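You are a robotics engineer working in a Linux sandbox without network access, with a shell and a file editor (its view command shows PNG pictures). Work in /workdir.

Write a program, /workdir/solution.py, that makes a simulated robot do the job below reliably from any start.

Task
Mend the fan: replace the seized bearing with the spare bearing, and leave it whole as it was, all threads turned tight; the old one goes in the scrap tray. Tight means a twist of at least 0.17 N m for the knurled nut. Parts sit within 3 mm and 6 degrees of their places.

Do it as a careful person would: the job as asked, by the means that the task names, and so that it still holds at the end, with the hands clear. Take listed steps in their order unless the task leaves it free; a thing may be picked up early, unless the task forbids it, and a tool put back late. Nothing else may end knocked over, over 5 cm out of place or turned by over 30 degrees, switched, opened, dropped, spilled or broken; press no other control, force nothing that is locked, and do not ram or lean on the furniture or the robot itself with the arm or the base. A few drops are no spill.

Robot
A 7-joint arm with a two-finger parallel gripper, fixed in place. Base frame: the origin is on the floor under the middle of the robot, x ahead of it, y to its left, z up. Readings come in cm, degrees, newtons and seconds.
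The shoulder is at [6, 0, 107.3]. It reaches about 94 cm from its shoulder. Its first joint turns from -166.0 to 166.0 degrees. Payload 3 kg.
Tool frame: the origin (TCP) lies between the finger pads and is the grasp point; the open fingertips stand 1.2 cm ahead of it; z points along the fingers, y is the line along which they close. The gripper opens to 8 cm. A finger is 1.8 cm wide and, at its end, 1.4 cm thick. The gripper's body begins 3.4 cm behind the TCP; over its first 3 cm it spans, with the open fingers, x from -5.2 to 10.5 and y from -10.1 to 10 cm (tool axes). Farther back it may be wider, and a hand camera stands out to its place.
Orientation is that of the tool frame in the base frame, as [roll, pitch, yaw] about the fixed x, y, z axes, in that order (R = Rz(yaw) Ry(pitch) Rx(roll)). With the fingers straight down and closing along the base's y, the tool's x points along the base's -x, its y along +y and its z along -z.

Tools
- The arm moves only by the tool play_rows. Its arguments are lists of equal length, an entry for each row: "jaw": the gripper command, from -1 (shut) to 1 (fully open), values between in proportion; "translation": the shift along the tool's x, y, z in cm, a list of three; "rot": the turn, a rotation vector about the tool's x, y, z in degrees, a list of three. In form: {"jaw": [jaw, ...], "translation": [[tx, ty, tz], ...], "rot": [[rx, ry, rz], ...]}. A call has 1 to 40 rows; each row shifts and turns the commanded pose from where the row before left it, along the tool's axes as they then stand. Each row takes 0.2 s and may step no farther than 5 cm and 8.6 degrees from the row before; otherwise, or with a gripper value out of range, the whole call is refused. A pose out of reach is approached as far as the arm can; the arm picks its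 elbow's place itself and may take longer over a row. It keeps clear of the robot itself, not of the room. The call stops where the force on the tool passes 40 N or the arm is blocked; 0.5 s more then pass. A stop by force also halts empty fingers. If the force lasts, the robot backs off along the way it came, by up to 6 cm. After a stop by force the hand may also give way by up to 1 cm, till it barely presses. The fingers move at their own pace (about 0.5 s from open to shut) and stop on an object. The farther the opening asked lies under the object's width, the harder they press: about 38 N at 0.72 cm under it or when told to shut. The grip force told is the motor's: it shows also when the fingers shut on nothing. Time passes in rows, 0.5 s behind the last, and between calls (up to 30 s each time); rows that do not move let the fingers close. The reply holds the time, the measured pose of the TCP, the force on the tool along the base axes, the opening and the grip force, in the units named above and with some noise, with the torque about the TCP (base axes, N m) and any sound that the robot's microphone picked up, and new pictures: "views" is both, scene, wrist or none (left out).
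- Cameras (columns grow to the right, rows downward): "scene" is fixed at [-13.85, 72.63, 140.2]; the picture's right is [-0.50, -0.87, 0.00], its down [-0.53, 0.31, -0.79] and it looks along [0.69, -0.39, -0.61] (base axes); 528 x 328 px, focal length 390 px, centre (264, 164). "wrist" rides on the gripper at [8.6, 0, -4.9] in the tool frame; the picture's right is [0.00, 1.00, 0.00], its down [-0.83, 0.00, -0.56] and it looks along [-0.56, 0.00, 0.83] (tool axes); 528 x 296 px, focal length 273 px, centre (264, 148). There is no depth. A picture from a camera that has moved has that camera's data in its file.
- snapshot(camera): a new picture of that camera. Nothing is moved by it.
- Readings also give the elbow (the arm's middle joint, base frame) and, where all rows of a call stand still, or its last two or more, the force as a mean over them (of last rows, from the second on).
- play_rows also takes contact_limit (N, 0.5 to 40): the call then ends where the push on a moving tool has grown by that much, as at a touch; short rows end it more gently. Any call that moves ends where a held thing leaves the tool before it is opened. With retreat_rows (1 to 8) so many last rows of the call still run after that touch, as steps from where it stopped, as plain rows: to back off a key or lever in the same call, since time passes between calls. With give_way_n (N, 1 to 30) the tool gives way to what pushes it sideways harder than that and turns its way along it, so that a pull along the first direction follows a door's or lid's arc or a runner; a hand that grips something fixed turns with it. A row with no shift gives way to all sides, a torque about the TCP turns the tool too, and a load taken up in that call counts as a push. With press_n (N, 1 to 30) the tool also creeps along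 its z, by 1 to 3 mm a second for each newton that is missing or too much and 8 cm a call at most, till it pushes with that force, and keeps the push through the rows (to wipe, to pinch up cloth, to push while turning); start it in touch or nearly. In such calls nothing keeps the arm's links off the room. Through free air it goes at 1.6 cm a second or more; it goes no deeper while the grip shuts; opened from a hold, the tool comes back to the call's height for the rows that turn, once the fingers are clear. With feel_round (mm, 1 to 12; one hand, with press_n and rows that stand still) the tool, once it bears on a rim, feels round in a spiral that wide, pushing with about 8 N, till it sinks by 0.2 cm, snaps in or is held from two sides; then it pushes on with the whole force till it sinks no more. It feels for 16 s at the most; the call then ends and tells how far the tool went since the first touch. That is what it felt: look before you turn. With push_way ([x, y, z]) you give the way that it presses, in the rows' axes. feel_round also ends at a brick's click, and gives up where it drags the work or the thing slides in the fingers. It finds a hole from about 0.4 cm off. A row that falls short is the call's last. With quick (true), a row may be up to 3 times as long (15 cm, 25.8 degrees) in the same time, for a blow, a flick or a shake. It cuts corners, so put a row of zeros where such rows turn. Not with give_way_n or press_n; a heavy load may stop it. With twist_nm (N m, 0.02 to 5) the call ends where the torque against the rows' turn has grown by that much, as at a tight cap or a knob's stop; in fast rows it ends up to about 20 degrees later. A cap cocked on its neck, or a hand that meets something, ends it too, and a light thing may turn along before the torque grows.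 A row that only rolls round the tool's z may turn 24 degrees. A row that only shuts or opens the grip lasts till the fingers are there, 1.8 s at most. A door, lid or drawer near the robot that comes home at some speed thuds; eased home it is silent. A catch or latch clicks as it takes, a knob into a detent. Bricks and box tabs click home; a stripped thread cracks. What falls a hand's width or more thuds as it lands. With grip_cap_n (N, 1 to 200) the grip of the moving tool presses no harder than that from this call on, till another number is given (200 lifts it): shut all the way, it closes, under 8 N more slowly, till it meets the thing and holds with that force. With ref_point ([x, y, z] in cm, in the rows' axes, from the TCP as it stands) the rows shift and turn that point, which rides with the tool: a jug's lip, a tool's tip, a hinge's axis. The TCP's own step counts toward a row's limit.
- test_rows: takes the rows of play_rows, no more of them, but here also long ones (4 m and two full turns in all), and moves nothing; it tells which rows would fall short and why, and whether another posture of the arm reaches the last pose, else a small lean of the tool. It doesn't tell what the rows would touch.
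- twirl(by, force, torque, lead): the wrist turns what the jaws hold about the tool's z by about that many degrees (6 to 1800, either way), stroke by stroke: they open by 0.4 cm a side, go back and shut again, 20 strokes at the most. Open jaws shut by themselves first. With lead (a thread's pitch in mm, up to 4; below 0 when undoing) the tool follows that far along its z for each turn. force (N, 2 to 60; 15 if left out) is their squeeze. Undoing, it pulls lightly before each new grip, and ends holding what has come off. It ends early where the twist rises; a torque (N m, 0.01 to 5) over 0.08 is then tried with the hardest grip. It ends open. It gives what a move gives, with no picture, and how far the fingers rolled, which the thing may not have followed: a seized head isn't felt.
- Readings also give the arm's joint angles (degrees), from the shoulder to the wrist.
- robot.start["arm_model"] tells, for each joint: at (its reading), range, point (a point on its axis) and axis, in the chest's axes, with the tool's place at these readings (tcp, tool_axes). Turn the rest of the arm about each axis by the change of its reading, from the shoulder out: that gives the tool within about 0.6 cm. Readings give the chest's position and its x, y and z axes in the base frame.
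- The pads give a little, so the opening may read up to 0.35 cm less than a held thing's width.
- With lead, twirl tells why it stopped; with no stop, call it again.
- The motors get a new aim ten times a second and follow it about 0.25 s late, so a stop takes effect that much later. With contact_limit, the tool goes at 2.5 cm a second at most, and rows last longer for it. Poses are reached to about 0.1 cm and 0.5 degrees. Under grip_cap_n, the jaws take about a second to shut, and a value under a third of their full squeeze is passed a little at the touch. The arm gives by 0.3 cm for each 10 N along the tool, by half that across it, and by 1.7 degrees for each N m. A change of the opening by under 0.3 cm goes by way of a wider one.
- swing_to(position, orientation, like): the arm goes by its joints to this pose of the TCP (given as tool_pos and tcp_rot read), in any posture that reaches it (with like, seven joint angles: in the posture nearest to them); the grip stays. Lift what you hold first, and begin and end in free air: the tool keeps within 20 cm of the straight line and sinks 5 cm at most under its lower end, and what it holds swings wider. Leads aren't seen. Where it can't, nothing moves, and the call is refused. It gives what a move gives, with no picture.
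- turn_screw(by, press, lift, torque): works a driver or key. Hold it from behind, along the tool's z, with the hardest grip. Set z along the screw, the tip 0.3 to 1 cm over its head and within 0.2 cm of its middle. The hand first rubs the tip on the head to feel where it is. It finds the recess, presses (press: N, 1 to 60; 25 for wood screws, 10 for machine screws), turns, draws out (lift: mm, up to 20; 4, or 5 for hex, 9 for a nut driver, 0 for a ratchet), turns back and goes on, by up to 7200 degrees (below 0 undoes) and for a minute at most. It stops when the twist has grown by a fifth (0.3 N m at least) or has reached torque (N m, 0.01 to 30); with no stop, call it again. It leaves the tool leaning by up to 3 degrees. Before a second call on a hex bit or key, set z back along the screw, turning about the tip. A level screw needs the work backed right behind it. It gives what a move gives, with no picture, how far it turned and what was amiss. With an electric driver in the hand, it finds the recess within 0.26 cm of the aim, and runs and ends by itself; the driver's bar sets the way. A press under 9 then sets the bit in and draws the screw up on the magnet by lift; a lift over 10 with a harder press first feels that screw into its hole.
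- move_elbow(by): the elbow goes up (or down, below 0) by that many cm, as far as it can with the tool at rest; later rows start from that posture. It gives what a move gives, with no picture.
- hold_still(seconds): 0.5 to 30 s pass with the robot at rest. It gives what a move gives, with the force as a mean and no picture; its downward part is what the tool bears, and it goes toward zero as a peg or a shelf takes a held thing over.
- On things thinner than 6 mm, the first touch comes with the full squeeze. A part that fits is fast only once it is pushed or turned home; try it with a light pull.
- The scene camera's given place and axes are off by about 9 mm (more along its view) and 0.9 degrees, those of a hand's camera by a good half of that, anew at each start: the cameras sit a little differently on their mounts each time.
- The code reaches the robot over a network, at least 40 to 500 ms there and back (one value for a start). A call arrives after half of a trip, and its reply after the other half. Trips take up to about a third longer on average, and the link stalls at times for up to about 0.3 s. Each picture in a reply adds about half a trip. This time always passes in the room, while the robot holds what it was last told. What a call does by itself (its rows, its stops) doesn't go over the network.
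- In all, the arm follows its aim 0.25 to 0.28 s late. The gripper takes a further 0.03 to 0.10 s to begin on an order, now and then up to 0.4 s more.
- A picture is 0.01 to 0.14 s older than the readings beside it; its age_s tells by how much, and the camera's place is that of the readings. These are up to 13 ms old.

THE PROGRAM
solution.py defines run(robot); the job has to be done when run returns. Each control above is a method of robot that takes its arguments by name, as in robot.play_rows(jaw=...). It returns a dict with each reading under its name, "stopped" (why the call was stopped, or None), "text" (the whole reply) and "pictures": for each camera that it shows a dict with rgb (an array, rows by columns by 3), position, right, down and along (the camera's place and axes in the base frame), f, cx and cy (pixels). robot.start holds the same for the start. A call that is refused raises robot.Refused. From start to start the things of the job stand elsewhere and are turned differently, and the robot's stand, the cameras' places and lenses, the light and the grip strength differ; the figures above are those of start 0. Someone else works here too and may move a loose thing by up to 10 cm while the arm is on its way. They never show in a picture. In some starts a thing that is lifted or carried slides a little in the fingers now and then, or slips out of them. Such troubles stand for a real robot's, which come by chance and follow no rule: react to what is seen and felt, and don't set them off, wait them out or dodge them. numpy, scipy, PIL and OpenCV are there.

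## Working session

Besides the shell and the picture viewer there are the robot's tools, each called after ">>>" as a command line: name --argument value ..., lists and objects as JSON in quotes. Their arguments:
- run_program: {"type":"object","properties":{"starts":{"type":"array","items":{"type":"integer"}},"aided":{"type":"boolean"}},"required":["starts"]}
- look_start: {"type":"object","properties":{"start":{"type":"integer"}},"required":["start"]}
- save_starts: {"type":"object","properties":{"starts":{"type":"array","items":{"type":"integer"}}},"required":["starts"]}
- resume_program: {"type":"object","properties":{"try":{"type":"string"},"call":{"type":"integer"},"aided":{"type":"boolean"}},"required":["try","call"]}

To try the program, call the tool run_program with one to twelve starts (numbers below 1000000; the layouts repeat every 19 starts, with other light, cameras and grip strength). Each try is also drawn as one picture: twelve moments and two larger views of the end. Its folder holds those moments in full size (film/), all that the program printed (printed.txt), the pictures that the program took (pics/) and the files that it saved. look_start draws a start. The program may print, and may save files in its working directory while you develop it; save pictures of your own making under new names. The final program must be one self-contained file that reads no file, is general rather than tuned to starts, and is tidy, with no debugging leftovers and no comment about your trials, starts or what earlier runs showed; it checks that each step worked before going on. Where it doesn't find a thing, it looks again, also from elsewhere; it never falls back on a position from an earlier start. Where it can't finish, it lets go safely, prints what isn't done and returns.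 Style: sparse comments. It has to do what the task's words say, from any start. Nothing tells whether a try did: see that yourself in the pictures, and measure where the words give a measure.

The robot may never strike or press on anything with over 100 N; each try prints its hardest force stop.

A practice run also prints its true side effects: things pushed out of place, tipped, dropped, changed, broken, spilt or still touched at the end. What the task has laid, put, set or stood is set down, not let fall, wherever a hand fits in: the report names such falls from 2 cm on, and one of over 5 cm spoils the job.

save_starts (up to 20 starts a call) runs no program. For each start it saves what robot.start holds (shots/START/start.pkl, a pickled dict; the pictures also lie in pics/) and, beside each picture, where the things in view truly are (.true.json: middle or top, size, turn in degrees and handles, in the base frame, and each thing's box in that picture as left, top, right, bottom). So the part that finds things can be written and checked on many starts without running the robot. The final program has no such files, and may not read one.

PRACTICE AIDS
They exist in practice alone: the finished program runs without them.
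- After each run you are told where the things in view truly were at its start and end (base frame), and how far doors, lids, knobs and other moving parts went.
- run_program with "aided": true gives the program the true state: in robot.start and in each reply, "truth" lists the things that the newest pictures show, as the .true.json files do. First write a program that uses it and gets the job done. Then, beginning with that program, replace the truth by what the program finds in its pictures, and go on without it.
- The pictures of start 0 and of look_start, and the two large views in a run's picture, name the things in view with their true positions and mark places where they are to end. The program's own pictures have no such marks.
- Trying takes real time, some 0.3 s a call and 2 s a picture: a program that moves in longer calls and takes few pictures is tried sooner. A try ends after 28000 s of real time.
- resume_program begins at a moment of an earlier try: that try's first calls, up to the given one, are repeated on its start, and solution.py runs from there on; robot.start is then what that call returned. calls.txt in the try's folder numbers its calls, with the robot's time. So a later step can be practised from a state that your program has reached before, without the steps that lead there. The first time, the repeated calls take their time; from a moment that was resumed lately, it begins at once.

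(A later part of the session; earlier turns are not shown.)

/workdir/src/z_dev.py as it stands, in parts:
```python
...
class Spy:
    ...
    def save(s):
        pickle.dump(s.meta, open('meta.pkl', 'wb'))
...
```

>>> run_program --starts '[134,135,136,137,138,139,140,141,142,143,144,145]' --aided false

```text
start 134: the program ran to its end; ended at 1169 s after 444 calls; force stops 0; side effects: none; picture: runs/038_start134/film.png
truly, at the start (base frame, cm): exhaust fan motor middle [28.0, 51.4, 80.3], turned -79.0 degrees; end shield middle [26.2, 51.1, 81.5], turned -79.0 degrees; spare bearing middle [48.8, 38.1, 74.4], turned 22.0 degrees; knurled nut middle [25.2, 56.3, 81.4], turned -79.0 degrees; knurled nut middle [27.2, 45.9, 81.4], turned -79.0 degrees; fan impeller middle [26.2, 51.1, 86.2], turned -79.0 degrees; tray top [0.0, 56.0, 74.4], turned 0.0 degrees; scrap tray middle [0.0, 56.0, 75.2], turned 0.0 degrees
truly, at the end (base frame, cm): exhaust fan motor middle [27.8, 51.5, 80.3], turned -78.0 degrees; end shield middle [26.0, 51.1, 81.5], turned -79.0 degrees; knurled nut middle [24.9, 56.3, 81.4], turned -122.0 degrees; knurled nut middle [27.1, 45.9, 81.4], turned -48.0 degrees; fan impeller middle [26.0, 51.1, 86.2], turned -78.0 degrees; seized bearing middle [-0.9, 55.9, 74.8], turned -90.0 degrees; tray top [0.0, 56.0, 74.4], turned 0.0 degrees; fan leaflet middle [32.2, 74.4, 87.3], turned 6.0 degrees; scrap tray middle [0.0, 56.0, 75.2], turned 0.0 degrees
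The fan is mended and the seized bearing lies in the scrap tray.

start 135: the program ran to its end; ended at 1052 s after 434 calls; force stops 0; side effects: none; picture: runs/038_start135/film.png
truly, at the start (base frame, cm): exhaust fan motor middle [36.4, 56.1, 80.3], turned 10.0 degrees; end shield middle [36.7, 54.3, 81.5], turned 10.0 degrees; spare bearing middle [33.9, 69.5, 74.4], turned 27.0 degrees; knurled nut middle [31.5, 53.4, 81.4], turned 10.0 degrees; knurled nut middle [41.9, 55.3, 81.4], turned 10.0 degrees; fan impeller middle [36.7, 54.3, 86.2], turned 10.0 degrees; tray top [10.0, 66.0, 74.4], turned 0.0 degrees; scrap tray middle [10.0, 66.0, 75.2], turned 0.0 degrees
truly, at the end (base frame, cm): exhaust fan motor middle [36.5, 55.9, 80.3], turned 11.0 degrees; end shield middle [36.8, 54.0, 81.5], turned 10.0 degrees; knurled nut middle [31.6, 53.1, 81.4], turned -15.0 degrees; knurled nut middle [42.0, 55.0, 81.4], turned -4.0 degrees; fan impeller middle [36.8, 54.1, 86.2], turned 10.0 degrees; seized bearing middle [9.2, 66.0, 74.8], turned -45.0 degrees; tray top [10.0, 66.0, 74.4], turned 0.0 degrees; fan leaflet middle [32.7, 84.9, 87.3], turned -2.0 degrees; scrap tray middle [10.0, 66.0, 75.2], turned 0.0 degrees
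The fan is mended and the seized bearing lies in the scrap tray.

start 136: the program ran to its end; ended at 1085 s after 441 calls; force stops 0; side effects: none; picture: runs/038_start136/film.png
truly, at the start (base frame, cm): exhaust fan motor middle [42.0, 50.8, 80.3], turned -115.0 degrees; end shield middle [40.3, 51.5, 81.5], turned -115.0 degrees; spare bearing middle [63.7, 27.7, 74.4], turned 96.0 degrees; knurled nut middle [38.1, 46.7, 81.4], turned -115.0 degrees; fan impeller middle [40.3, 51.5, 86.2], turned -115.0 degrees; tray top [32.5, 74.9, 74.4], turned -45.0 degrees
truly, at the end (base frame, cm): exhaust fan motor middle [41.8, 50.9, 80.3], turned -112.0 degrees; end shield middle [40.1, 51.6, 81.5], turned -113.0 degrees; knurled nut middle [38.1, 46.7, 81.4], turned -152.0 degrees; fan impeller middle [40.1, 51.6, 86.2], turned -113.0 degrees; seized bearing middle [32.0, 75.5, 74.8], turned -135.0 degrees; tray top [32.5, 74.9, 74.4], turned -45.0 degrees; scrap tray middle [32.5, 74.9, 75.2], turned -45.0 degrees; fan leaflet middle [69.7, 64.3, 87.3], turned -35.0 degrees
The fan is mended and the seized bearing lies in the scrap tray.

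start 137: the program ran to its end; ended at 1042 s after 435 calls; force stops 0; side effects: none; picture: runs/038_start137/film.png
truly, at the start (base frame, cm): exhaust fan motor middle [30.5, 57.2, 80.3], turned 22.0 degrees; end shield middle [31.1, 55.5, 81.5], turned 22.0 degrees; spare bearing middle [43.4, 34.5, 74.4], turned 2.0 degrees; knurled nut middle [26.2, 53.6, 81.4], turned 22.0 degrees; fan impeller middle [31.1, 55.5, 86.2], turned 22.0 degrees; tray top [10.0, 56.0, 74.4], turned 0.0 degrees; scrap tray middle [10.0, 56.0, 75.2], turned 0.0 degrees
truly, at the end (base frame, cm): exhaust fan motor middle [30.5, 57.1, 80.3], turned 22.0 degrees; end shield middle [31.2, 55.4, 81.5], turned 22.0 degrees; knurled nut middle [26.3, 53.5, 81.4], turned 174.0 degrees; knurled nut middle [36.1, 57.5, 81.4], turned 31.0 degrees; fan impeller middle [31.2, 55.5, 86.2], turned 22.0 degrees; seized bearing middle [8.9, 56.0, 74.8], turned -45.0 degrees; tray top [10.0, 56.0, 74.4], turned 0.0 degrees; fan leaflet middle [41.1, 78.8, 87.3], turned 0.0 degrees; scrap tray middle [10.0, 56.0, 75.2], turned 0.0 degrees
The fan is mended and the seized bearing lies in the scrap tray.

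start 138: the program ran to its end; ended at 1111 s after 411 calls; force stops 0; side effects: none; picture: runs/038_start138/film.png
truly, at the start (base frame, cm): exhaust fan motor middle [30.2, 38.7, 80.3], turned 19.0 degrees; end shield middle [30.8, 37.0, 81.5], turned 19.0 degrees; spare bearing middle [16.8, 52.1, 74.4], turned 19.0 degrees; knurled nut middle [25.8, 35.3, 81.4], turned 19.0 degrees; knurled nut middle [35.8, 38.6, 81.4], turned 19.0 degrees; fan impeller middle [30.8, 36.9, 86.2], turned 19.0 degrees; tray top [0.0, 51.0, 74.4], turned 0.0 degrees; scrap tray middle [0.0, 51.0, 75.2], turned 0.0 degrees
truly, at the end (base frame, cm): exhaust fan motor middle [30.1, 38.5, 80.3], turned 19.0 degrees; end shield middle [30.7, 36.8, 81.5], turned 18.0 degrees; knurled nut middle [25.6, 35.1, 81.4], turned 66.0 degrees; knurled nut middle [35.7, 38.5, 81.4], turned 45.0 degrees; fan impeller middle [30.6, 36.8, 86.2], turned 18.0 degrees; seized bearing middle [-0.7, 50.8, 74.8], turned 91.0 degrees; tray top [0.0, 51.0, 74.4], turned 0.0 degrees; fan leaflet middle [42.2, 69.8, 87.3], turned 7.0 degrees; scrap tray middle [0.0, 51.0, 75.2], turned 0.0 degrees
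The fan is mended and the seized bearing lies in the scrap tray.

start 139: the program ran to its end; ended at 1147 s after 431 calls; force stops 0; side effects: none; picture: runs/038_start139/film.png
truly, at the start (base frame, cm): exhaust fan motor middle [28.7, 52.3, 80.3], turned 18.0 degrees; end shield middle [29.2, 50.5, 81.5], turned 18.0 degrees; spare bearing middle [45.6, 60.1, 74.4], turned 102.0 degrees; knurled nut middle [24.2, 48.9, 81.4], turned 18.0 degrees; fan impeller middle [29.2, 50.5, 86.2], turned 18.0 degrees; tray top [5.0, 61.0, 74.4], turned 0.0 degrees; scrap tray middle [5.0, 61.0, 75.2], turned 0.0 degrees
truly, at the end (base frame, cm): exhaust fan motor middle [28.7, 52.2, 80.3], turned 18.0 degrees; end shield middle [29.2, 50.4, 81.5], turned 18.0 degrees; knurled nut middle [24.2, 48.8, 81.4], turned -106.0 degrees; fan impeller middle [29.2, 50.4, 86.2], turned 18.0 degrees; seized bearing middle [4.2, 60.9, 74.8], turned 61.0 degrees; tray top [5.0, 61.0, 74.4], turned 0.0 degrees; fan leaflet middle [41.2, 77.0, 87.3], turned 2.0 degrees; scrap tray middle [5.0, 61.0, 75.2], turned 0.0 degrees
The fan is mended and the seized bearing lies in the scrap tray.

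start 140: the program ran to its end; ended at 1156 s after 445 calls; force stops 0; side effects: none; picture: runs/038_start140/film.png
truly, at the start (base frame, cm): exhaust fan motor middle [23.2, 52.0, 80.3], turned -58.0 degrees; end shield middle [21.6, 51.1, 81.5], turned -58.0 degrees; spare bearing middle [44.2, 52.6, 74.4], turned -169.0 degrees; knurled nut middle [18.9, 55.6, 81.4], turned -58.0 degrees; fan impeller middle [21.6, 51.1, 86.2], turned -58.0 degrees; tray top [0.0, 61.0, 74.4], turned 0.0 degrees; scrap tray middle [0.0, 61.0, 75.2], turned 0.0 degrees
truly, at the end (base frame, cm): exhaust fan motor middle [23.1, 52.1, 80.3], turned -58.0 degrees; end shield middle [21.5, 51.1, 81.5], turned -58.0 degrees; knurled nut middle [18.7, 55.6, 81.4], turned -28.0 degrees; fan impeller middle [21.6, 51.1, 86.2], turned -58.0 degrees; fan leaflet middle [27.8, 81.7, 87.3], turned -2.0 degrees
Trying to fit the impeller: the fingers met something on the way down.
The fan is mended and the seized bearing lies in the scrap tray.

start 141: the program ran to its end; ended at 1173 s after 454 calls; force stops 0; side effects: none; picture: runs/038_start141/film.png
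truly, at the start (base frame, cm): exhaust fan motor middle [25.9, 48.9, 80.3], turned -9.0 degrees; end shield middle [25.6, 47.1, 81.5], turned -9.0 degrees; spare bearing middle [29.3, 61.0, 74.4], turned -13.0 degrees; knurled nut middle [20.4, 47.9, 81.4], turned -9.0 degrees; fan impeller middle [25.6, 47.1, 86.2], turned -9.0 degrees; tray top [5.0, 56.0, 74.4], turned 0.0 degrees
truly, at the end (base frame, cm): exhaust fan motor middle [25.9, 48.8, 80.3], turned -8.0 degrees; end shield middle [25.7, 47.0, 81.5], turned -8.0 degrees; knurled nut middle [20.4, 47.7, 81.4], turned -54.0 degrees; knurled nut middle [30.9, 46.3, 81.4], turned -45.0 degrees; fan impeller middle [25.7, 47.0, 86.2], turned -8.0 degrees; seized bearing middle [4.2, 55.9, 74.8], turned 91.0 degrees; tray top [5.0, 56.0, 74.4], turned 0.0 degrees; fan leaflet middle [35.9, 75.4, 87.3], turned 0.0 degrees; scrap tray middle [5.0, 56.0, 75.2], turned 0.0 degrees
The fan is mended and the seized bearing lies in the scrap tray.

start 142: the program ran to its end; ended at 1151 s after 472 calls; force stops 0; side effects: none; picture: runs/038_start142/film.png
truly, at the start (base frame, cm): exhaust fan motor middle [40.6, 48.2, 80.3], turned -17.0 degrees; end shield middle [40.1, 46.5, 81.5], turned -17.0 degrees; spare bearing middle [54.1, 34.8, 74.4], turned -68.0 degrees; knurled nut middle [35.0, 48.0, 81.4], turned -17.0 degrees; fan impeller middle [40.1, 46.5, 86.2], turned -17.0 degrees; tray top [5.0, 51.0, 74.4], turned 0.0 degrees; scrap tray middle [5.0, 51.0, 75.2], turned 0.0 degrees
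truly, at the end (base frame, cm): exhaust fan motor middle [40.5, 48.1, 80.3], turned -17.0 degrees; end shield middle [39.9, 46.3, 81.5], turned -17.0 degrees; knurled nut middle [34.9, 47.9, 81.4], turned -49.0 degrees; fan impeller middle [40.0, 46.3, 86.2], turned -17.0 degrees; seized bearing middle [7.0, 51.0, 74.8], turned -62.0 degrees; tray top [5.0, 51.0, 74.4], turned 0.0 degrees; fan leaflet middle [46.9, 71.8, 87.3], turned 6.0 degrees
Trying to fit the end shield: the fingers closed to 0.0 cm, not on the end shield.
The fan is mended and the seized bearing lies in the scrap tray.

start 143: the program ran to its end; ended at 1072 s after 440 calls; force stops 0; side effects: none; picture: runs/038_start143/film.png
truly, at the start (base frame, cm): exhaust fan motor middle [30.6, 56.0, 80.3], turned -39.0 degrees; end shield middle [29.5, 54.6, 81.5], turned -39.0 degrees; spare bearing middle [61.2, 54.3, 74.4], turned 11.0 degrees; knurled nut middle [25.4, 57.9, 81.4], turned -39.0 degrees; knurled nut middle [33.7, 51.3, 81.4], turned -39.0 degrees; fan impeller middle [29.5, 54.6, 86.2], turned -39.0 degrees; tray top [5.0, 61.0, 74.4], turned 0.0 degrees
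truly, at the end (base frame, cm): exhaust fan motor middle [30.5, 55.8, 80.3], turned -41.0 degrees; end shield middle [29.3, 54.5, 81.5], turned -41.0 degrees; knurled nut middle [25.3, 57.9, 81.4], turned -6.0 degrees; knurled nut middle [33.3, 51.0, 81.4], turned -97.0 degrees; fan impeller middle [29.3, 54.4, 86.2], turned -40.0 degrees; seized bearing middle [4.0, 60.7, 74.8], turned -90.0 degrees; tray top [5.0, 61.0, 74.4], turned 0.0 degrees; fan leaflet middle [45.2, 81.9, 87.3], turned 5.0 degrees; scrap tray middle [5.0, 61.0, 75.2], turned 0.0 degrees
The fan is mended and the seized bearing lies in the scrap tray.

start 144: the program ran to its end; ended at 1019 s after 401 calls; force stops 0; side effects: none; picture: runs/038_start144/film.png
truly, at the start (base frame, cm): exhaust fan motor middle [53.2, -31.4, 80.3], turned -94.0 degrees; end shield middle [51.4, -31.2, 81.5], turned -94.0 degrees; spare bearing middle [34.8, -27.2, 74.4], turned 13.0 degrees; knurled nut middle [51.8, -26.0, 81.4], turned -94.0 degrees; knurled nut middle [51.0, -36.5, 81.4], turned -94.0 degrees; fan impeller middle [51.4, -31.2, 86.2], turned -94.0 degrees; tray top [51.0, 5.0, 74.4], turned -90.0 degrees; scrap tray middle [51.0, 5.0, 75.2], turned -90.0 degrees
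truly, at the end (base frame, cm): exhaust fan motor middle [53.1, -31.2, 80.3], turned -94.0 degrees; end shield middle [51.3, -31.1, 81.5], turned -94.0 degrees; knurled nut middle [51.7, -25.8, 81.4], turned -130.0 degrees; knurled nut middle [50.9, -36.4, 81.4], turned -119.0 degrees; fan impeller middle [51.3, -31.1, 86.2], turned -94.0 degrees; seized bearing middle [50.8, 5.4, 74.8], turned -151.0 degrees; tray top [51.0, 5.0, 74.4], turned -90.0 degrees; fan leaflet middle [74.1, -30.4, 87.3], turned -90.0 degrees
The fan is mended and the seized bearing lies in the scrap tray.

start 145: the program ran to its end; ended at 1133 s after 399 calls; force stops 0; side effects: none; picture: runs/038_start145/film.png
truly, at the start (base frame, cm): exhaust fan motor middle [27.9, 45.8, 80.3], turned 8.0 degrees; end shield middle [28.1, 44.0, 81.5], turned 8.0 degrees; spare bearing middle [41.1, 58.5, 74.4], turned 21.0 degrees; knurled nut middle [22.9, 43.3, 81.4], turned 8.0 degrees; knurled nut middle [33.4, 44.8, 81.4], turned 8.0 degrees; fan impeller middle [28.1, 44.0, 86.2], turned 8.0 degrees; tray top [0.0, 56.0, 74.4], turned 0.0 degrees; scrap tray middle [0.0, 56.0, 75.2], turned 0.0 degrees
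truly, at the end (base frame, cm): exhaust fan motor middle [27.8, 45.7, 80.3], turned 9.0 degrees; end shield middle [28.1, 43.9, 81.5], turned 9.0 degrees; knurled nut middle [22.8, 43.1, 81.4], turned 67.0 degrees; knurled nut middle [33.3, 44.7, 81.4], turned -27.0 degrees; fan impeller middle [28.1, 43.9, 86.2], turned 9.0 degrees; seized bearing middle [-0.9, 56.0, 74.8], turned 90.0 degrees; tray top [0.0, 56.0, 74.4], turned 0.0 degrees; fan leaflet middle [31.4, 77.9, 87.3], turned 0.0 degrees; scrap tray middle [0.0, 56.0, 75.2], turned 0.0 degrees
The fan is mended and the seized bearing lies in the scrap tray.
```

View /workdir/runs/038_start140/film.png

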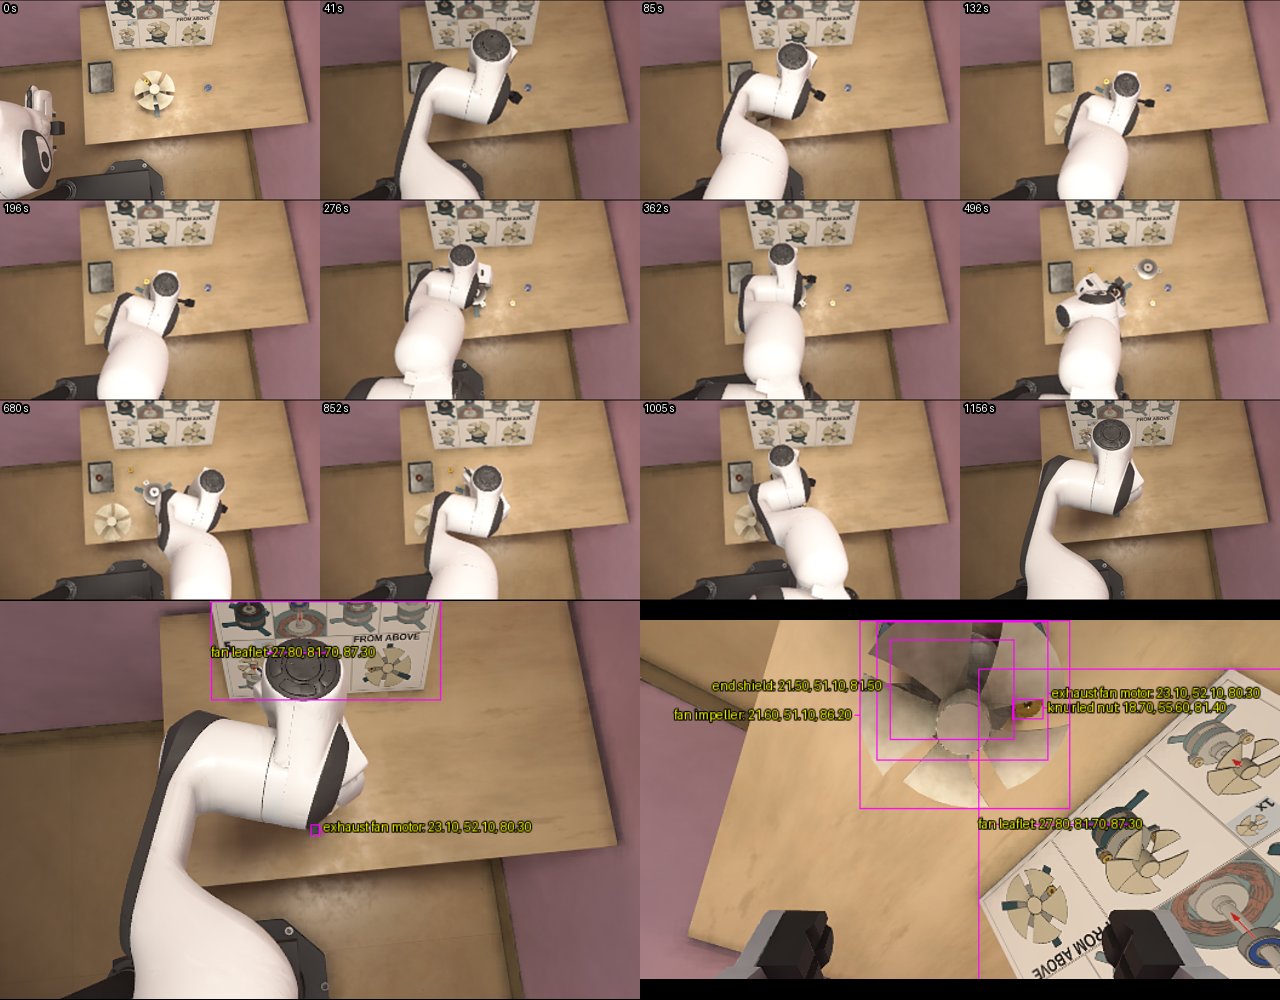

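```bash
cd /workdir && ls runs/038_start140 && ls runs/038_start140/pics | tail -12 && ls runs/038_start140/film && tail -5 runs/038_start140/calls.txt | cut -c1-300 && cat runs/038_start140/printed.txt
```

```text
calls.txt
film
film.png
pics
printed.txt
solution.py
458_wrist.json
458_wrist.png
460_wrist.json
460_wrist.png
469_wrist.json
469_wrist.png
472_wrist.json
472_wrist.png
497_wrist.json
497_wrist.png
498_wrist.json
498_wrist.png
00_0s.png
01_41s.png
02_85s.png
03_132s.png
04_196s.png
05_276s.png
06_362s.png
07_496s.png
08_680s.png
09_852s.png
10_1005s.png
11_1156s.png
441 1146.8 s play_rows
442 1150.2 s play_rows
443 1153.2 s play_rows
444 1154.8 s play_rows
445 1156.3 s play_rows
Trying to fit the impeller: the fingers met something on the way down.
The fan is mended and the seized bearing lies in the scrap tray.
```

```bash
cd /workdir && cat > v/endsheet.py <<'EOF'
import sys, glob
from PIL import Image, ImageDraw
run, starts = sys.argv[1], sys.argv[2:]
rows = []
for s in starts:
    fs = sorted(glob.glob(f'runs/{run}_start{s}/pics/*_wrist.png'), key=lambda f: int(f.split('/')[-1].split('_')[0]))
    rows.append((s, fs[-9:]))
W, H = 352, 197
pick = [0, 1, 2, 3, 8]
im = Image.new('RGB', (W * len(pick), H * len(rows)))
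for r, (s, fs) in enumerate(rows):
    for c, k in enumerate(pick):
        t = Image.open(fs[k]).convert('RGB').resize((W, H))
        ImageDraw.Draw(t).text((3, 3), s + ' ' + fs[k].split('/')[-1], fill=(255, 0, 0))
        im.paste(t, (c * W, r * H))
im.save('v/endsheet.png')
EOF
python3 v/endsheet.py 038 136 139 140 142
```

```text
(no output)
```

View /workdir/v/endsheet.png

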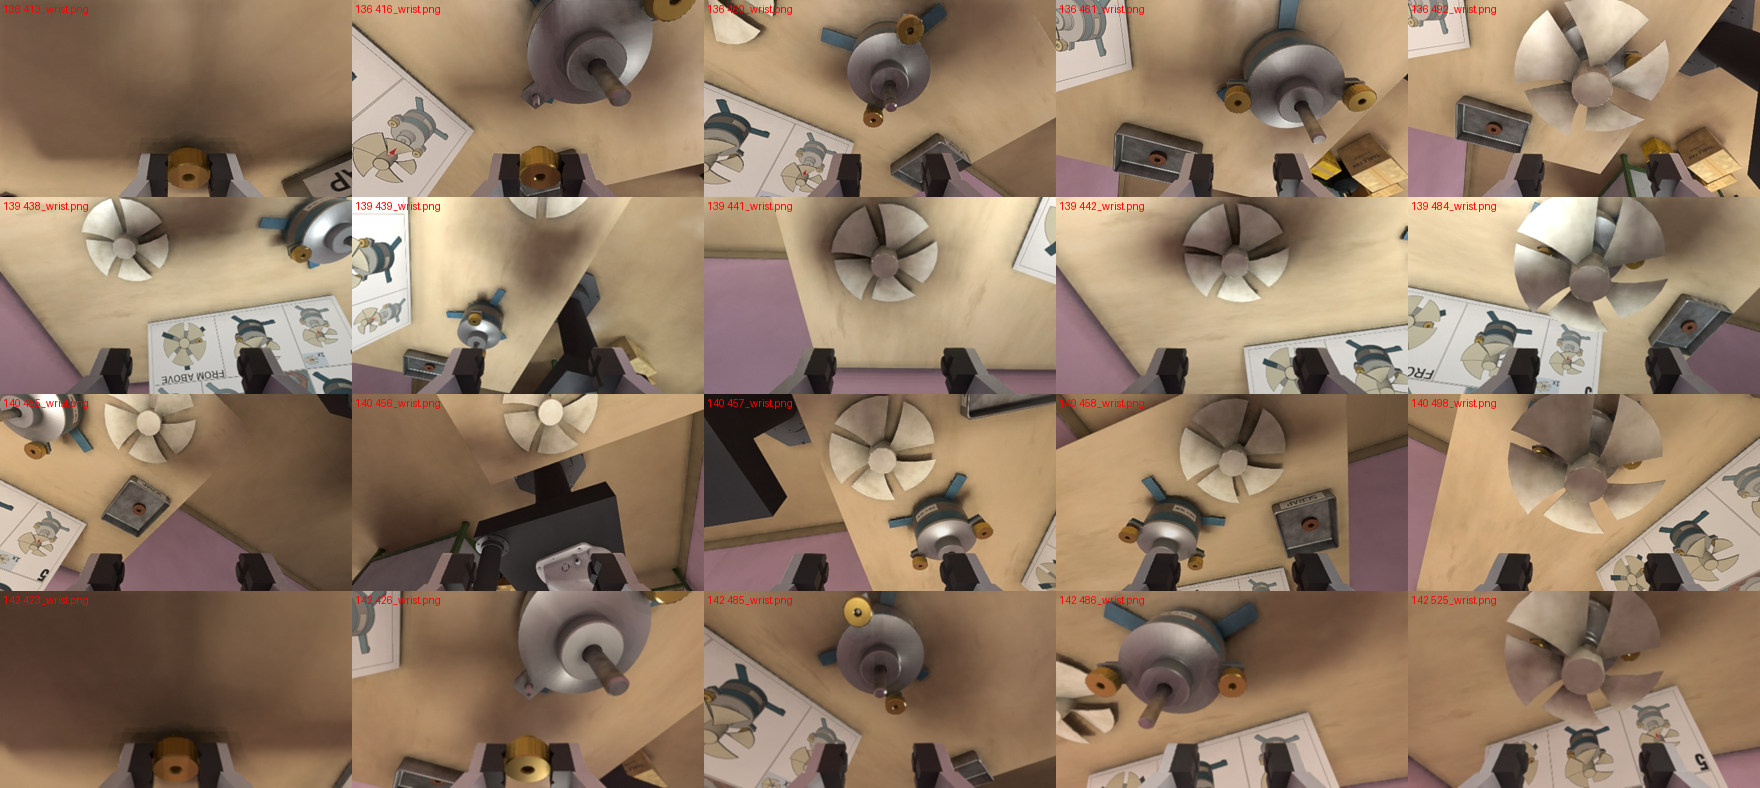

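>>> run_program --starts '[146,147,148,149,150,151,152,153,154,155,156,157]' --aided false

```text
start 146: the program ran to its end; ended at 1555 s after 651 calls; force stops 0; side effects: none; picture: runs/039_start146/film.png
truly, at the start (base frame, cm): exhaust fan motor middle [51.8, 31.5, 80.3], turned -6.0 degrees; end shield middle [51.6, 29.7, 81.5], turned -6.0 degrees; spare bearing middle [70.3, 13.5, 74.4], turned 157.0 degrees; knurled nut middle [46.3, 30.2, 81.4], turned -6.0 degrees; fan impeller middle [51.6, 29.7, 86.2], turned -6.0 degrees; tray top [39.6, 60.8, 74.4], turned -45.0 degrees; scrap tray middle [39.6, 60.8, 75.2], turned -45.0 degrees
truly, at the end (base frame, cm): exhaust fan motor middle [51.8, 31.3, 80.3], turned -7.0 degrees; end shield middle [51.6, 29.5, 81.5], turned -8.0 degrees; knurled nut middle [46.3, 30.2, 81.4], turned -33.0 degrees; fan impeller middle [51.6, 29.5, 86.2], turned -8.0 degrees; seized bearing middle [39.1, 61.4, 74.8], turned 31.0 degrees; tray top [39.6, 60.8, 74.4], turned -45.0 degrees; fan leaflet middle [71.5, 56.8, 87.3], turned -48.0 degrees; scrap tray middle [39.6, 60.8, 75.2], turned -45.0 degrees
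Trying to take off the first nut: the nut slipped out of the fingers.
Trying to fit the spare bearing: the spare bearing slipped out of the fingers.
Trying to screw on the first nut: the nut does not sit right in the fingers.
Trying to screw on the first nut: the nut is not between the fingers.
Trying to screw on the first nut: the nut is not on the fan.
The fan is mended and the seized bearing lies in the scrap tray.

start 147: the program ran to its end; ended at 1231 s after 454 calls; force stops 0; side effects: none; picture: runs/039_start147/film.png
truly, at the start (base frame, cm): exhaust fan motor middle [38.7, 71.5, 80.3], turned -30.0 degrees; end shield middle [37.8, 69.9, 81.5], turned -30.0 degrees; spare bearing middle [60.2, 54.5, 74.4], turned -162.0 degrees; knurled nut middle [42.4, 67.3, 81.4], turned -30.0 degrees; fan impeller middle [37.8, 69.9, 86.2], turned -30.0 degrees; tray top [10.0, 76.0, 74.4], turned 0.0 degrees
truly, at the end (base frame, cm): exhaust fan motor middle [38.4, 71.0, 80.3], turned -30.0 degrees; end shield middle [37.6, 69.4, 81.5], turned -30.0 degrees; knurled nut middle [32.9, 72.0, 81.4], turned 4.0 degrees; knurled nut middle [42.1, 66.8, 81.4], turned -69.0 degrees; fan impeller middle [37.5, 69.4, 86.2], turned -29.0 degrees; seized bearing middle [9.2, 76.0, 74.8], turned -90.0 degrees; tray top [10.0, 76.0, 74.4], turned 0.0 degrees; fan leaflet middle [51.9, 97.8, 87.3], turned -1.0 degrees; scrap tray middle [10.0, 76.0, 75.2], turned 0.0 degrees
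The fan is mended and the seized bearing lies in the scrap tray.

start 148: the program ran to its end; ended at 1051 s after 449 calls; force stops 0; side effects: none; picture: runs/039_start148/film.png
truly, at the start (base frame, cm): exhaust fan motor middle [38.1, 52.2, 80.3], turned 16.0 degrees; end shield middle [38.6, 50.5, 81.5], turned 16.0 degrees; spare bearing middle [21.9, 35.9, 74.4], turned 88.0 degrees; knurled nut middle [33.5, 49.0, 81.4], turned 16.0 degrees; knurled nut middle [43.7, 51.9, 81.4], turned 16.0 degrees; fan impeller middle [38.6, 50.5, 86.2], turned 16.0 degrees; scrap tray middle [0.0, 51.0, 75.2], turned 0.0 degrees; fan leaflet middle [28.2, 73.3, 87.3], turned 1.0 degrees
truly, at the end (base frame, cm): exhaust fan motor middle [38.1, 52.2, 80.3], turned 15.0 degrees; end shield middle [38.6, 50.5, 81.5], turned 15.0 degrees; knurled nut middle [33.5, 49.1, 81.4], turned -14.0 degrees; knurled nut middle [43.7, 51.9, 81.4], turned 54.0 degrees; fan impeller middle [38.6, 50.5, 86.2], turned 15.0 degrees; seized bearing middle [-0.9, 51.1, 74.8], turned 44.0 degrees; tray top [0.0, 51.0, 74.4], turned 0.0 degrees; fan leaflet middle [28.2, 73.3, 87.3], turned 1.0 degrees
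The fan is mended and the seized bearing lies in the scrap tray.

start 149: the program ran to its end; ended at 1093 s after 412 calls; force stops 0; side effects: none; picture: runs/039_start149/film.png
truly, at the start (base frame, cm): exhaust fan motor middle [16.3, 51.7, 80.3], turned -10.0 degrees; end shield middle [16.0, 49.9, 81.5], turned -10.0 degrees; spare bearing middle [56.3, 52.8, 74.4], turned -167.0 degrees; knurled nut middle [10.8, 50.9, 81.4], turned -10.0 degrees; knurled nut middle [21.2, 49.0, 81.4], turned -10.0 degrees; fan impeller middle [16.0, 49.9, 86.2], turned -10.0 degrees; tray top [0.0, 61.0, 74.4], turned 0.0 degrees; fan leaflet middle [44.7, 79.0, 87.3], turned 5.0 degrees
truly, at the end (base frame, cm): exhaust fan motor middle [16.2, 51.7, 80.3], turned -10.0 degrees; end shield middle [15.9, 49.9, 81.5], turned -10.0 degrees; knurled nut middle [10.7, 50.8, 81.4], turned -44.0 degrees; knurled nut middle [21.1, 49.0, 81.4], turned -68.0 degrees; fan impeller middle [15.9, 49.9, 86.2], turned -9.0 degrees; seized bearing middle [-0.8, 60.9, 74.8], turned 90.0 degrees; tray top [0.0, 61.0, 74.4], turned 0.0 degrees; scrap tray middle [0.0, 61.0, 75.2], turned 0.0 degrees
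Trying to screw on the first nut: the fingers closed to 0.0 cm, not on the nut.
The fan is mended and the seized bearing lies in the scrap tray.

start 150: the program ran to its end; ended at 1112 s after 417 calls; force stops 0; side effects: none; picture: runs/039_start150/film.png
truly, at the start (base frame, cm): exhaust fan motor middle [32.0, 54.5, 80.3], turned -16.0 degrees; end shield middle [31.5, 52.8, 81.5], turned -16.0 degrees; spare bearing middle [51.0, 47.5, 74.4], turned -160.0 degrees; knurled nut middle [26.4, 54.2, 81.4], turned -16.0 degrees; fan impeller middle [31.5, 52.8, 86.2], turned -16.0 degrees; tray top [18.4, 74.9, 74.4], turned -45.0 degrees
truly, at the end (base frame, cm): exhaust fan motor middle [31.9, 54.5, 80.3], turned -15.0 degrees; end shield middle [31.5, 52.7, 81.5], turned -15.0 degrees; knurled nut middle [26.3, 54.1, 81.4], turned -49.0 degrees; fan impeller middle [31.5, 52.7, 86.2], turned -15.0 degrees; seized bearing middle [17.9, 75.6, 74.8], turned -121.0 degrees; tray top [18.4, 74.9, 74.4], turned -45.0 degrees; fan leaflet middle [49.5, 72.4, 87.3], turned -50.0 degrees; scrap tray middle [18.4, 74.9, 75.2], turned -45.0 degrees
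The fan is mended and the seized bearing lies in the scrap tray.

start 151: the program ran to its end; ended at 1001 s after 381 calls; force stops 0; side effects: none; picture: runs/039_start151/film.png
truly, at the start (base frame, cm): exhaust fan motor middle [39.5, -20.1, 80.3], turned -122.0 degrees; end shield middle [37.9, -19.1, 81.5], turned -122.0 degrees; spare bearing middle [36.7, -34.3, 74.4], turned 63.0 degrees; knurled nut middle [40.8, -14.6, 81.4], turned -122.0 degrees; knurled nut middle [35.1, -23.6, 81.4], turned -122.0 degrees; fan impeller middle [37.9, -19.1, 86.2], turned -122.0 degrees; tray top [51.0, 5.0, 74.4], turned -90.0 degrees; scrap tray middle [51.0, 5.0, 75.2], turned -90.0 degrees; fan leaflet middle [68.8, -25.7, 87.3], turned -105.0 degrees
truly, at the end (base frame, cm): exhaust fan motor middle [39.6, -20.0, 80.3], turned -122.0 degrees; end shield middle [38.0, -19.1, 81.5], turned -122.0 degrees; knurled nut middle [40.8, -14.6, 81.4], turned -173.0 degrees; knurled nut middle [35.2, -23.5, 81.4], turned -142.0 degrees; fan impeller middle [38.0, -19.0, 86.2], turned -122.0 degrees; seized bearing middle [50.9, 5.9, 74.8], turned -1.0 degrees; tray top [51.0, 5.0, 74.4], turned -90.0 degrees; fan leaflet middle [68.8, -25.7, 87.3], turned -105.0 degrees; scrap tray middle [51.0, 5.0, 75.2], turned -90.0 degrees
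The fan is mended and the seized bearing lies in the scrap tray.

start 152: the program ran to its end; ended at 1228 s after 576 calls; force stops 0; side effects: none; picture: runs/039_start152/film.png
truly, at the start (base frame, cm): exhaust fan motor middle [55.0, 31.8, 80.3], turned 10.0 degrees; end shield middle [55.3, 30.0, 81.5], turned 10.0 degrees; spare bearing middle [46.1, 45.2, 74.4], turned 171.0 degrees; knurled nut middle [50.1, 29.1, 81.4], turned 10.0 degrees; knurled nut middle [60.5, 31.0, 81.4], turned 10.0 degrees; fan impeller middle [55.3, 30.0, 86.2], turned 10.0 degrees; tray top [32.5, 60.8, 74.4], turned -45.0 degrees; scrap tray middle [32.5, 60.8, 75.2], turned -45.0 degrees
truly, at the end (base frame, cm): exhaust fan motor middle [55.1, 31.7, 80.3], turned 11.0 degrees; end shield middle [55.4, 29.9, 81.5], turned 11.0 degrees; knurled nut middle [50.2, 28.9, 81.4], turned 37.0 degrees; knurled nut middle [60.6, 30.9, 81.4], turned 67.0 degrees; fan impeller middle [55.4, 29.9, 86.2], turned 11.0 degrees; seized bearing middle [32.0, 61.5, 74.8], turned 33.0 degrees; tray top [32.5, 60.8, 74.4], turned -45.0 degrees; fan leaflet middle [65.2, 57.4, 87.3], turned -49.0 degrees
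Trying to fit the end shield: the end shield would not go down.
Trying to fit the end shield: the fingers closed to 0.0 cm, not on the end shield.
Trying to fit the end shield: the end shield would not go down.
The fan is mended and the seized bearing lies in the scrap tray.

start 153: the program ran to its end; ended at 1386 s after 516 calls; force stops 0; side effects: none; picture: runs/039_start153/film.png
truly, at the start (base frame, cm): exhaust fan motor middle [28.0, 51.4, 80.3], turned -79.0 degrees; end shield middle [26.2, 51.1, 81.5], turned -79.0 degrees; spare bearing middle [48.8, 38.1, 74.4], turned 22.0 degrees; knurled nut middle [25.2, 56.3, 81.4], turned -79.0 degrees; knurled nut middle [27.2, 45.9, 81.4], turned -79.0 degrees; fan impeller middle [26.2, 51.1, 86.2], turned -79.0 degrees; tray top [0.0, 56.0, 74.4], turned 0.0 degrees; scrap tray middle [0.0, 56.0, 75.2], turned 0.0 degrees
truly, at the end (base frame, cm): exhaust fan motor middle [27.8, 51.4, 80.3], turned -79.0 degrees; end shield middle [26.0, 51.0, 81.5], turned -79.0 degrees; knurled nut middle [25.0, 56.3, 81.4], turned -165.0 degrees; knurled nut middle [27.0, 45.9, 81.4], turned -178.0 degrees; fan impeller middle [26.0, 51.1, 86.2], turned -79.0 degrees; tray top [0.0, 56.0, 74.4], turned 0.0 degrees; fan leaflet middle [32.1, 74.4, 87.3], turned 6.0 degrees; scrap tray middle [0.0, 56.0, 75.2], turned 0.0 degrees
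Trying to take off the second nut: the nut slipped out of the fingers.
Trying to fit the end shield: the fingers closed to 0.0 cm, not on the end shield.
The fan is mended and the seized bearing lies in the scrap tray.

start 154: the program ran to its end; ended at 1101 s after 437 calls; force stops 0; side effects: none; picture: runs/039_start154/film.png
truly, at the start (base frame, cm): exhaust fan motor middle [36.4, 56.1, 80.3], turned 10.0 degrees; end shield middle [36.7, 54.3, 81.5], turned 10.0 degrees; spare bearing middle [33.9, 69.5, 74.4], turned 27.0 degrees; knurled nut middle [31.5, 53.4, 81.4], turned 10.0 degrees; fan impeller middle [36.7, 54.3, 86.2], turned 10.0 degrees; tray top [10.0, 66.0, 74.4], turned 0.0 degrees
truly, at the end (base frame, cm): exhaust fan motor middle [36.6, 55.8, 80.3], turned 10.0 degrees; end shield middle [37.0, 54.0, 81.5], turned 10.0 degrees; knurled nut middle [31.7, 53.0, 81.4], turned 65.0 degrees; fan impeller middle [36.9, 54.0, 86.2], turned 10.0 degrees; seized bearing middle [9.1, 65.9, 74.8], turned -45.0 degrees; tray top [10.0, 66.0, 74.4], turned 0.0 degrees; fan leaflet middle [32.7, 84.9, 87.3], turned -2.0 degrees; scrap tray middle [10.0, 66.0, 75.2], turned 0.0 degrees
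Trying to screw on the first nut: the fingers closed to 0.0 cm, not on the nut.
The fan is mended and the seized bearing lies in the scrap tray.

start 155: the program ran to its end; ended at 1067 s after 460 calls; force stops 0; side effects: none; picture: runs/039_start155/film.png
truly, at the start (base frame, cm): exhaust fan motor middle [42.0, 50.8, 80.3], turned -115.0 degrees; end shield middle [40.3, 51.5, 81.5], turned -115.0 degrees; spare bearing middle [63.7, 27.7, 74.4], turned 96.0 degrees; knurled nut middle [42.6, 56.4, 81.4], turned -115.0 degrees; knurled nut middle [38.1, 46.7, 81.4], turned -115.0 degrees; fan impeller middle [40.3, 51.5, 86.2], turned -115.0 degrees; tray top [32.5, 74.9, 74.4], turned -45.0 degrees
truly, at the end (base frame, cm): exhaust fan motor middle [42.0, 50.9, 80.3], turned -113.0 degrees; end shield middle [40.3, 51.6, 81.5], turned -112.0 degrees; knurled nut middle [42.3, 56.5, 81.4], turned -153.0 degrees; knurled nut middle [38.3, 46.7, 81.4], turned 145.0 degrees; fan impeller middle [40.3, 51.6, 86.2], turned -113.0 degrees; seized bearing middle [31.8, 75.5, 74.8], turned -135.0 degrees; tray top [32.5, 74.9, 74.4], turned -45.0 degrees; fan leaflet middle [69.7, 64.3, 87.3], turned -35.0 degrees; scrap tray middle [32.5, 74.9, 75.2], turned -45.0 degrees
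The fan is mended and the seized bearing lies in the scrap tray.

start 156: the program ran to its end; ended at 1141 s after 463 calls; force stops 0; side effects: none; picture: runs/039_start156/film.png
truly, at the start (base frame, cm): exhaust fan motor middle [30.5, 57.2, 80.3], turned 22.0 degrees; end shield middle [31.2, 55.5, 81.5], turned 22.0 degrees; spare bearing middle [43.4, 34.5, 74.4], turned 2.0 degrees; knurled nut middle [26.2, 53.5, 81.4], turned 22.0 degrees; knurled nut middle [36.1, 57.5, 81.4], turned 22.0 degrees; fan impeller middle [31.2, 55.5, 86.2], turned 22.0 degrees; tray top [10.0, 56.0, 74.4], turned 0.0 degrees; scrap tray middle [10.0, 56.0, 75.2], turned 0.0 degrees
truly, at the end (base frame, cm): exhaust fan motor middle [30.5, 57.1, 80.3], turned 20.0 degrees; end shield middle [31.2, 55.4, 81.5], turned 20.0 degrees; knurled nut middle [26.1, 53.6, 81.4], turned -117.0 degrees; knurled nut middle [36.1, 57.2, 81.4], turned -6.0 degrees; fan impeller middle [31.1, 55.4, 86.2], turned 20.0 degrees; seized bearing middle [10.3, 56.0, 74.8], turned -45.0 degrees; tray top [10.0, 56.0, 74.4], turned 0.0 degrees; fan leaflet middle [41.1, 78.8, 87.3], turned 0.0 degrees; scrap tray middle [10.0, 56.0, 75.2], turned 0.0 degrees
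Trying to fit the spare bearing: the fingers closed to 0.0 cm, not on the spare bearing.
The fan is mended and the seized bearing lies in the scrap tray.

start 157: the program ran to its end; ended at 1116 s after 503 calls; force stops 0; side effects: none; picture: runs/039_start157/film.png
truly, at the start (base frame, cm): exhaust fan motor middle [30.2, 38.7, 80.3], turned 19.0 degrees; end shield middle [30.8, 36.9, 81.5], turned 19.0 degrees; spare bearing middle [16.8, 52.1, 74.4], turned 19.0 degrees; knurled nut middle [25.8, 35.2, 81.4], turned 19.0 degrees; knurled nut middle [35.8, 38.6, 81.4], turned 19.0 degrees; fan impeller middle [30.8, 36.9, 86.2], turned 19.0 degrees; tray top [0.0, 51.0, 74.4], turned 0.0 degrees; scrap tray middle [0.0, 51.0, 75.2], turned 0.0 degrees
truly, at the end (base frame, cm): exhaust fan motor middle [30.2, 38.4, 80.3], turned 17.0 degrees; end shield middle [30.8, 36.7, 81.5], turned 17.0 degrees; knurled nut middle [25.7, 35.2, 81.4], turned -18.0 degrees; knurled nut middle [35.8, 38.2, 81.4], turned -16.0 degrees; fan impeller middle [30.8, 36.7, 86.2], turned -178.0 degrees; seized bearing middle [-0.9, 51.0, 74.8], turned 90.0 degrees; tray top [0.0, 51.0, 74.4], turned 0.0 degrees; fan leaflet middle [42.2, 69.8, 87.3], turned 7.0 degrees; scrap tray middle [0.0, 51.0, 75.2], turned 0.0 degrees
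The fan is mended and the seized bearing lies in the scrap tray.
```

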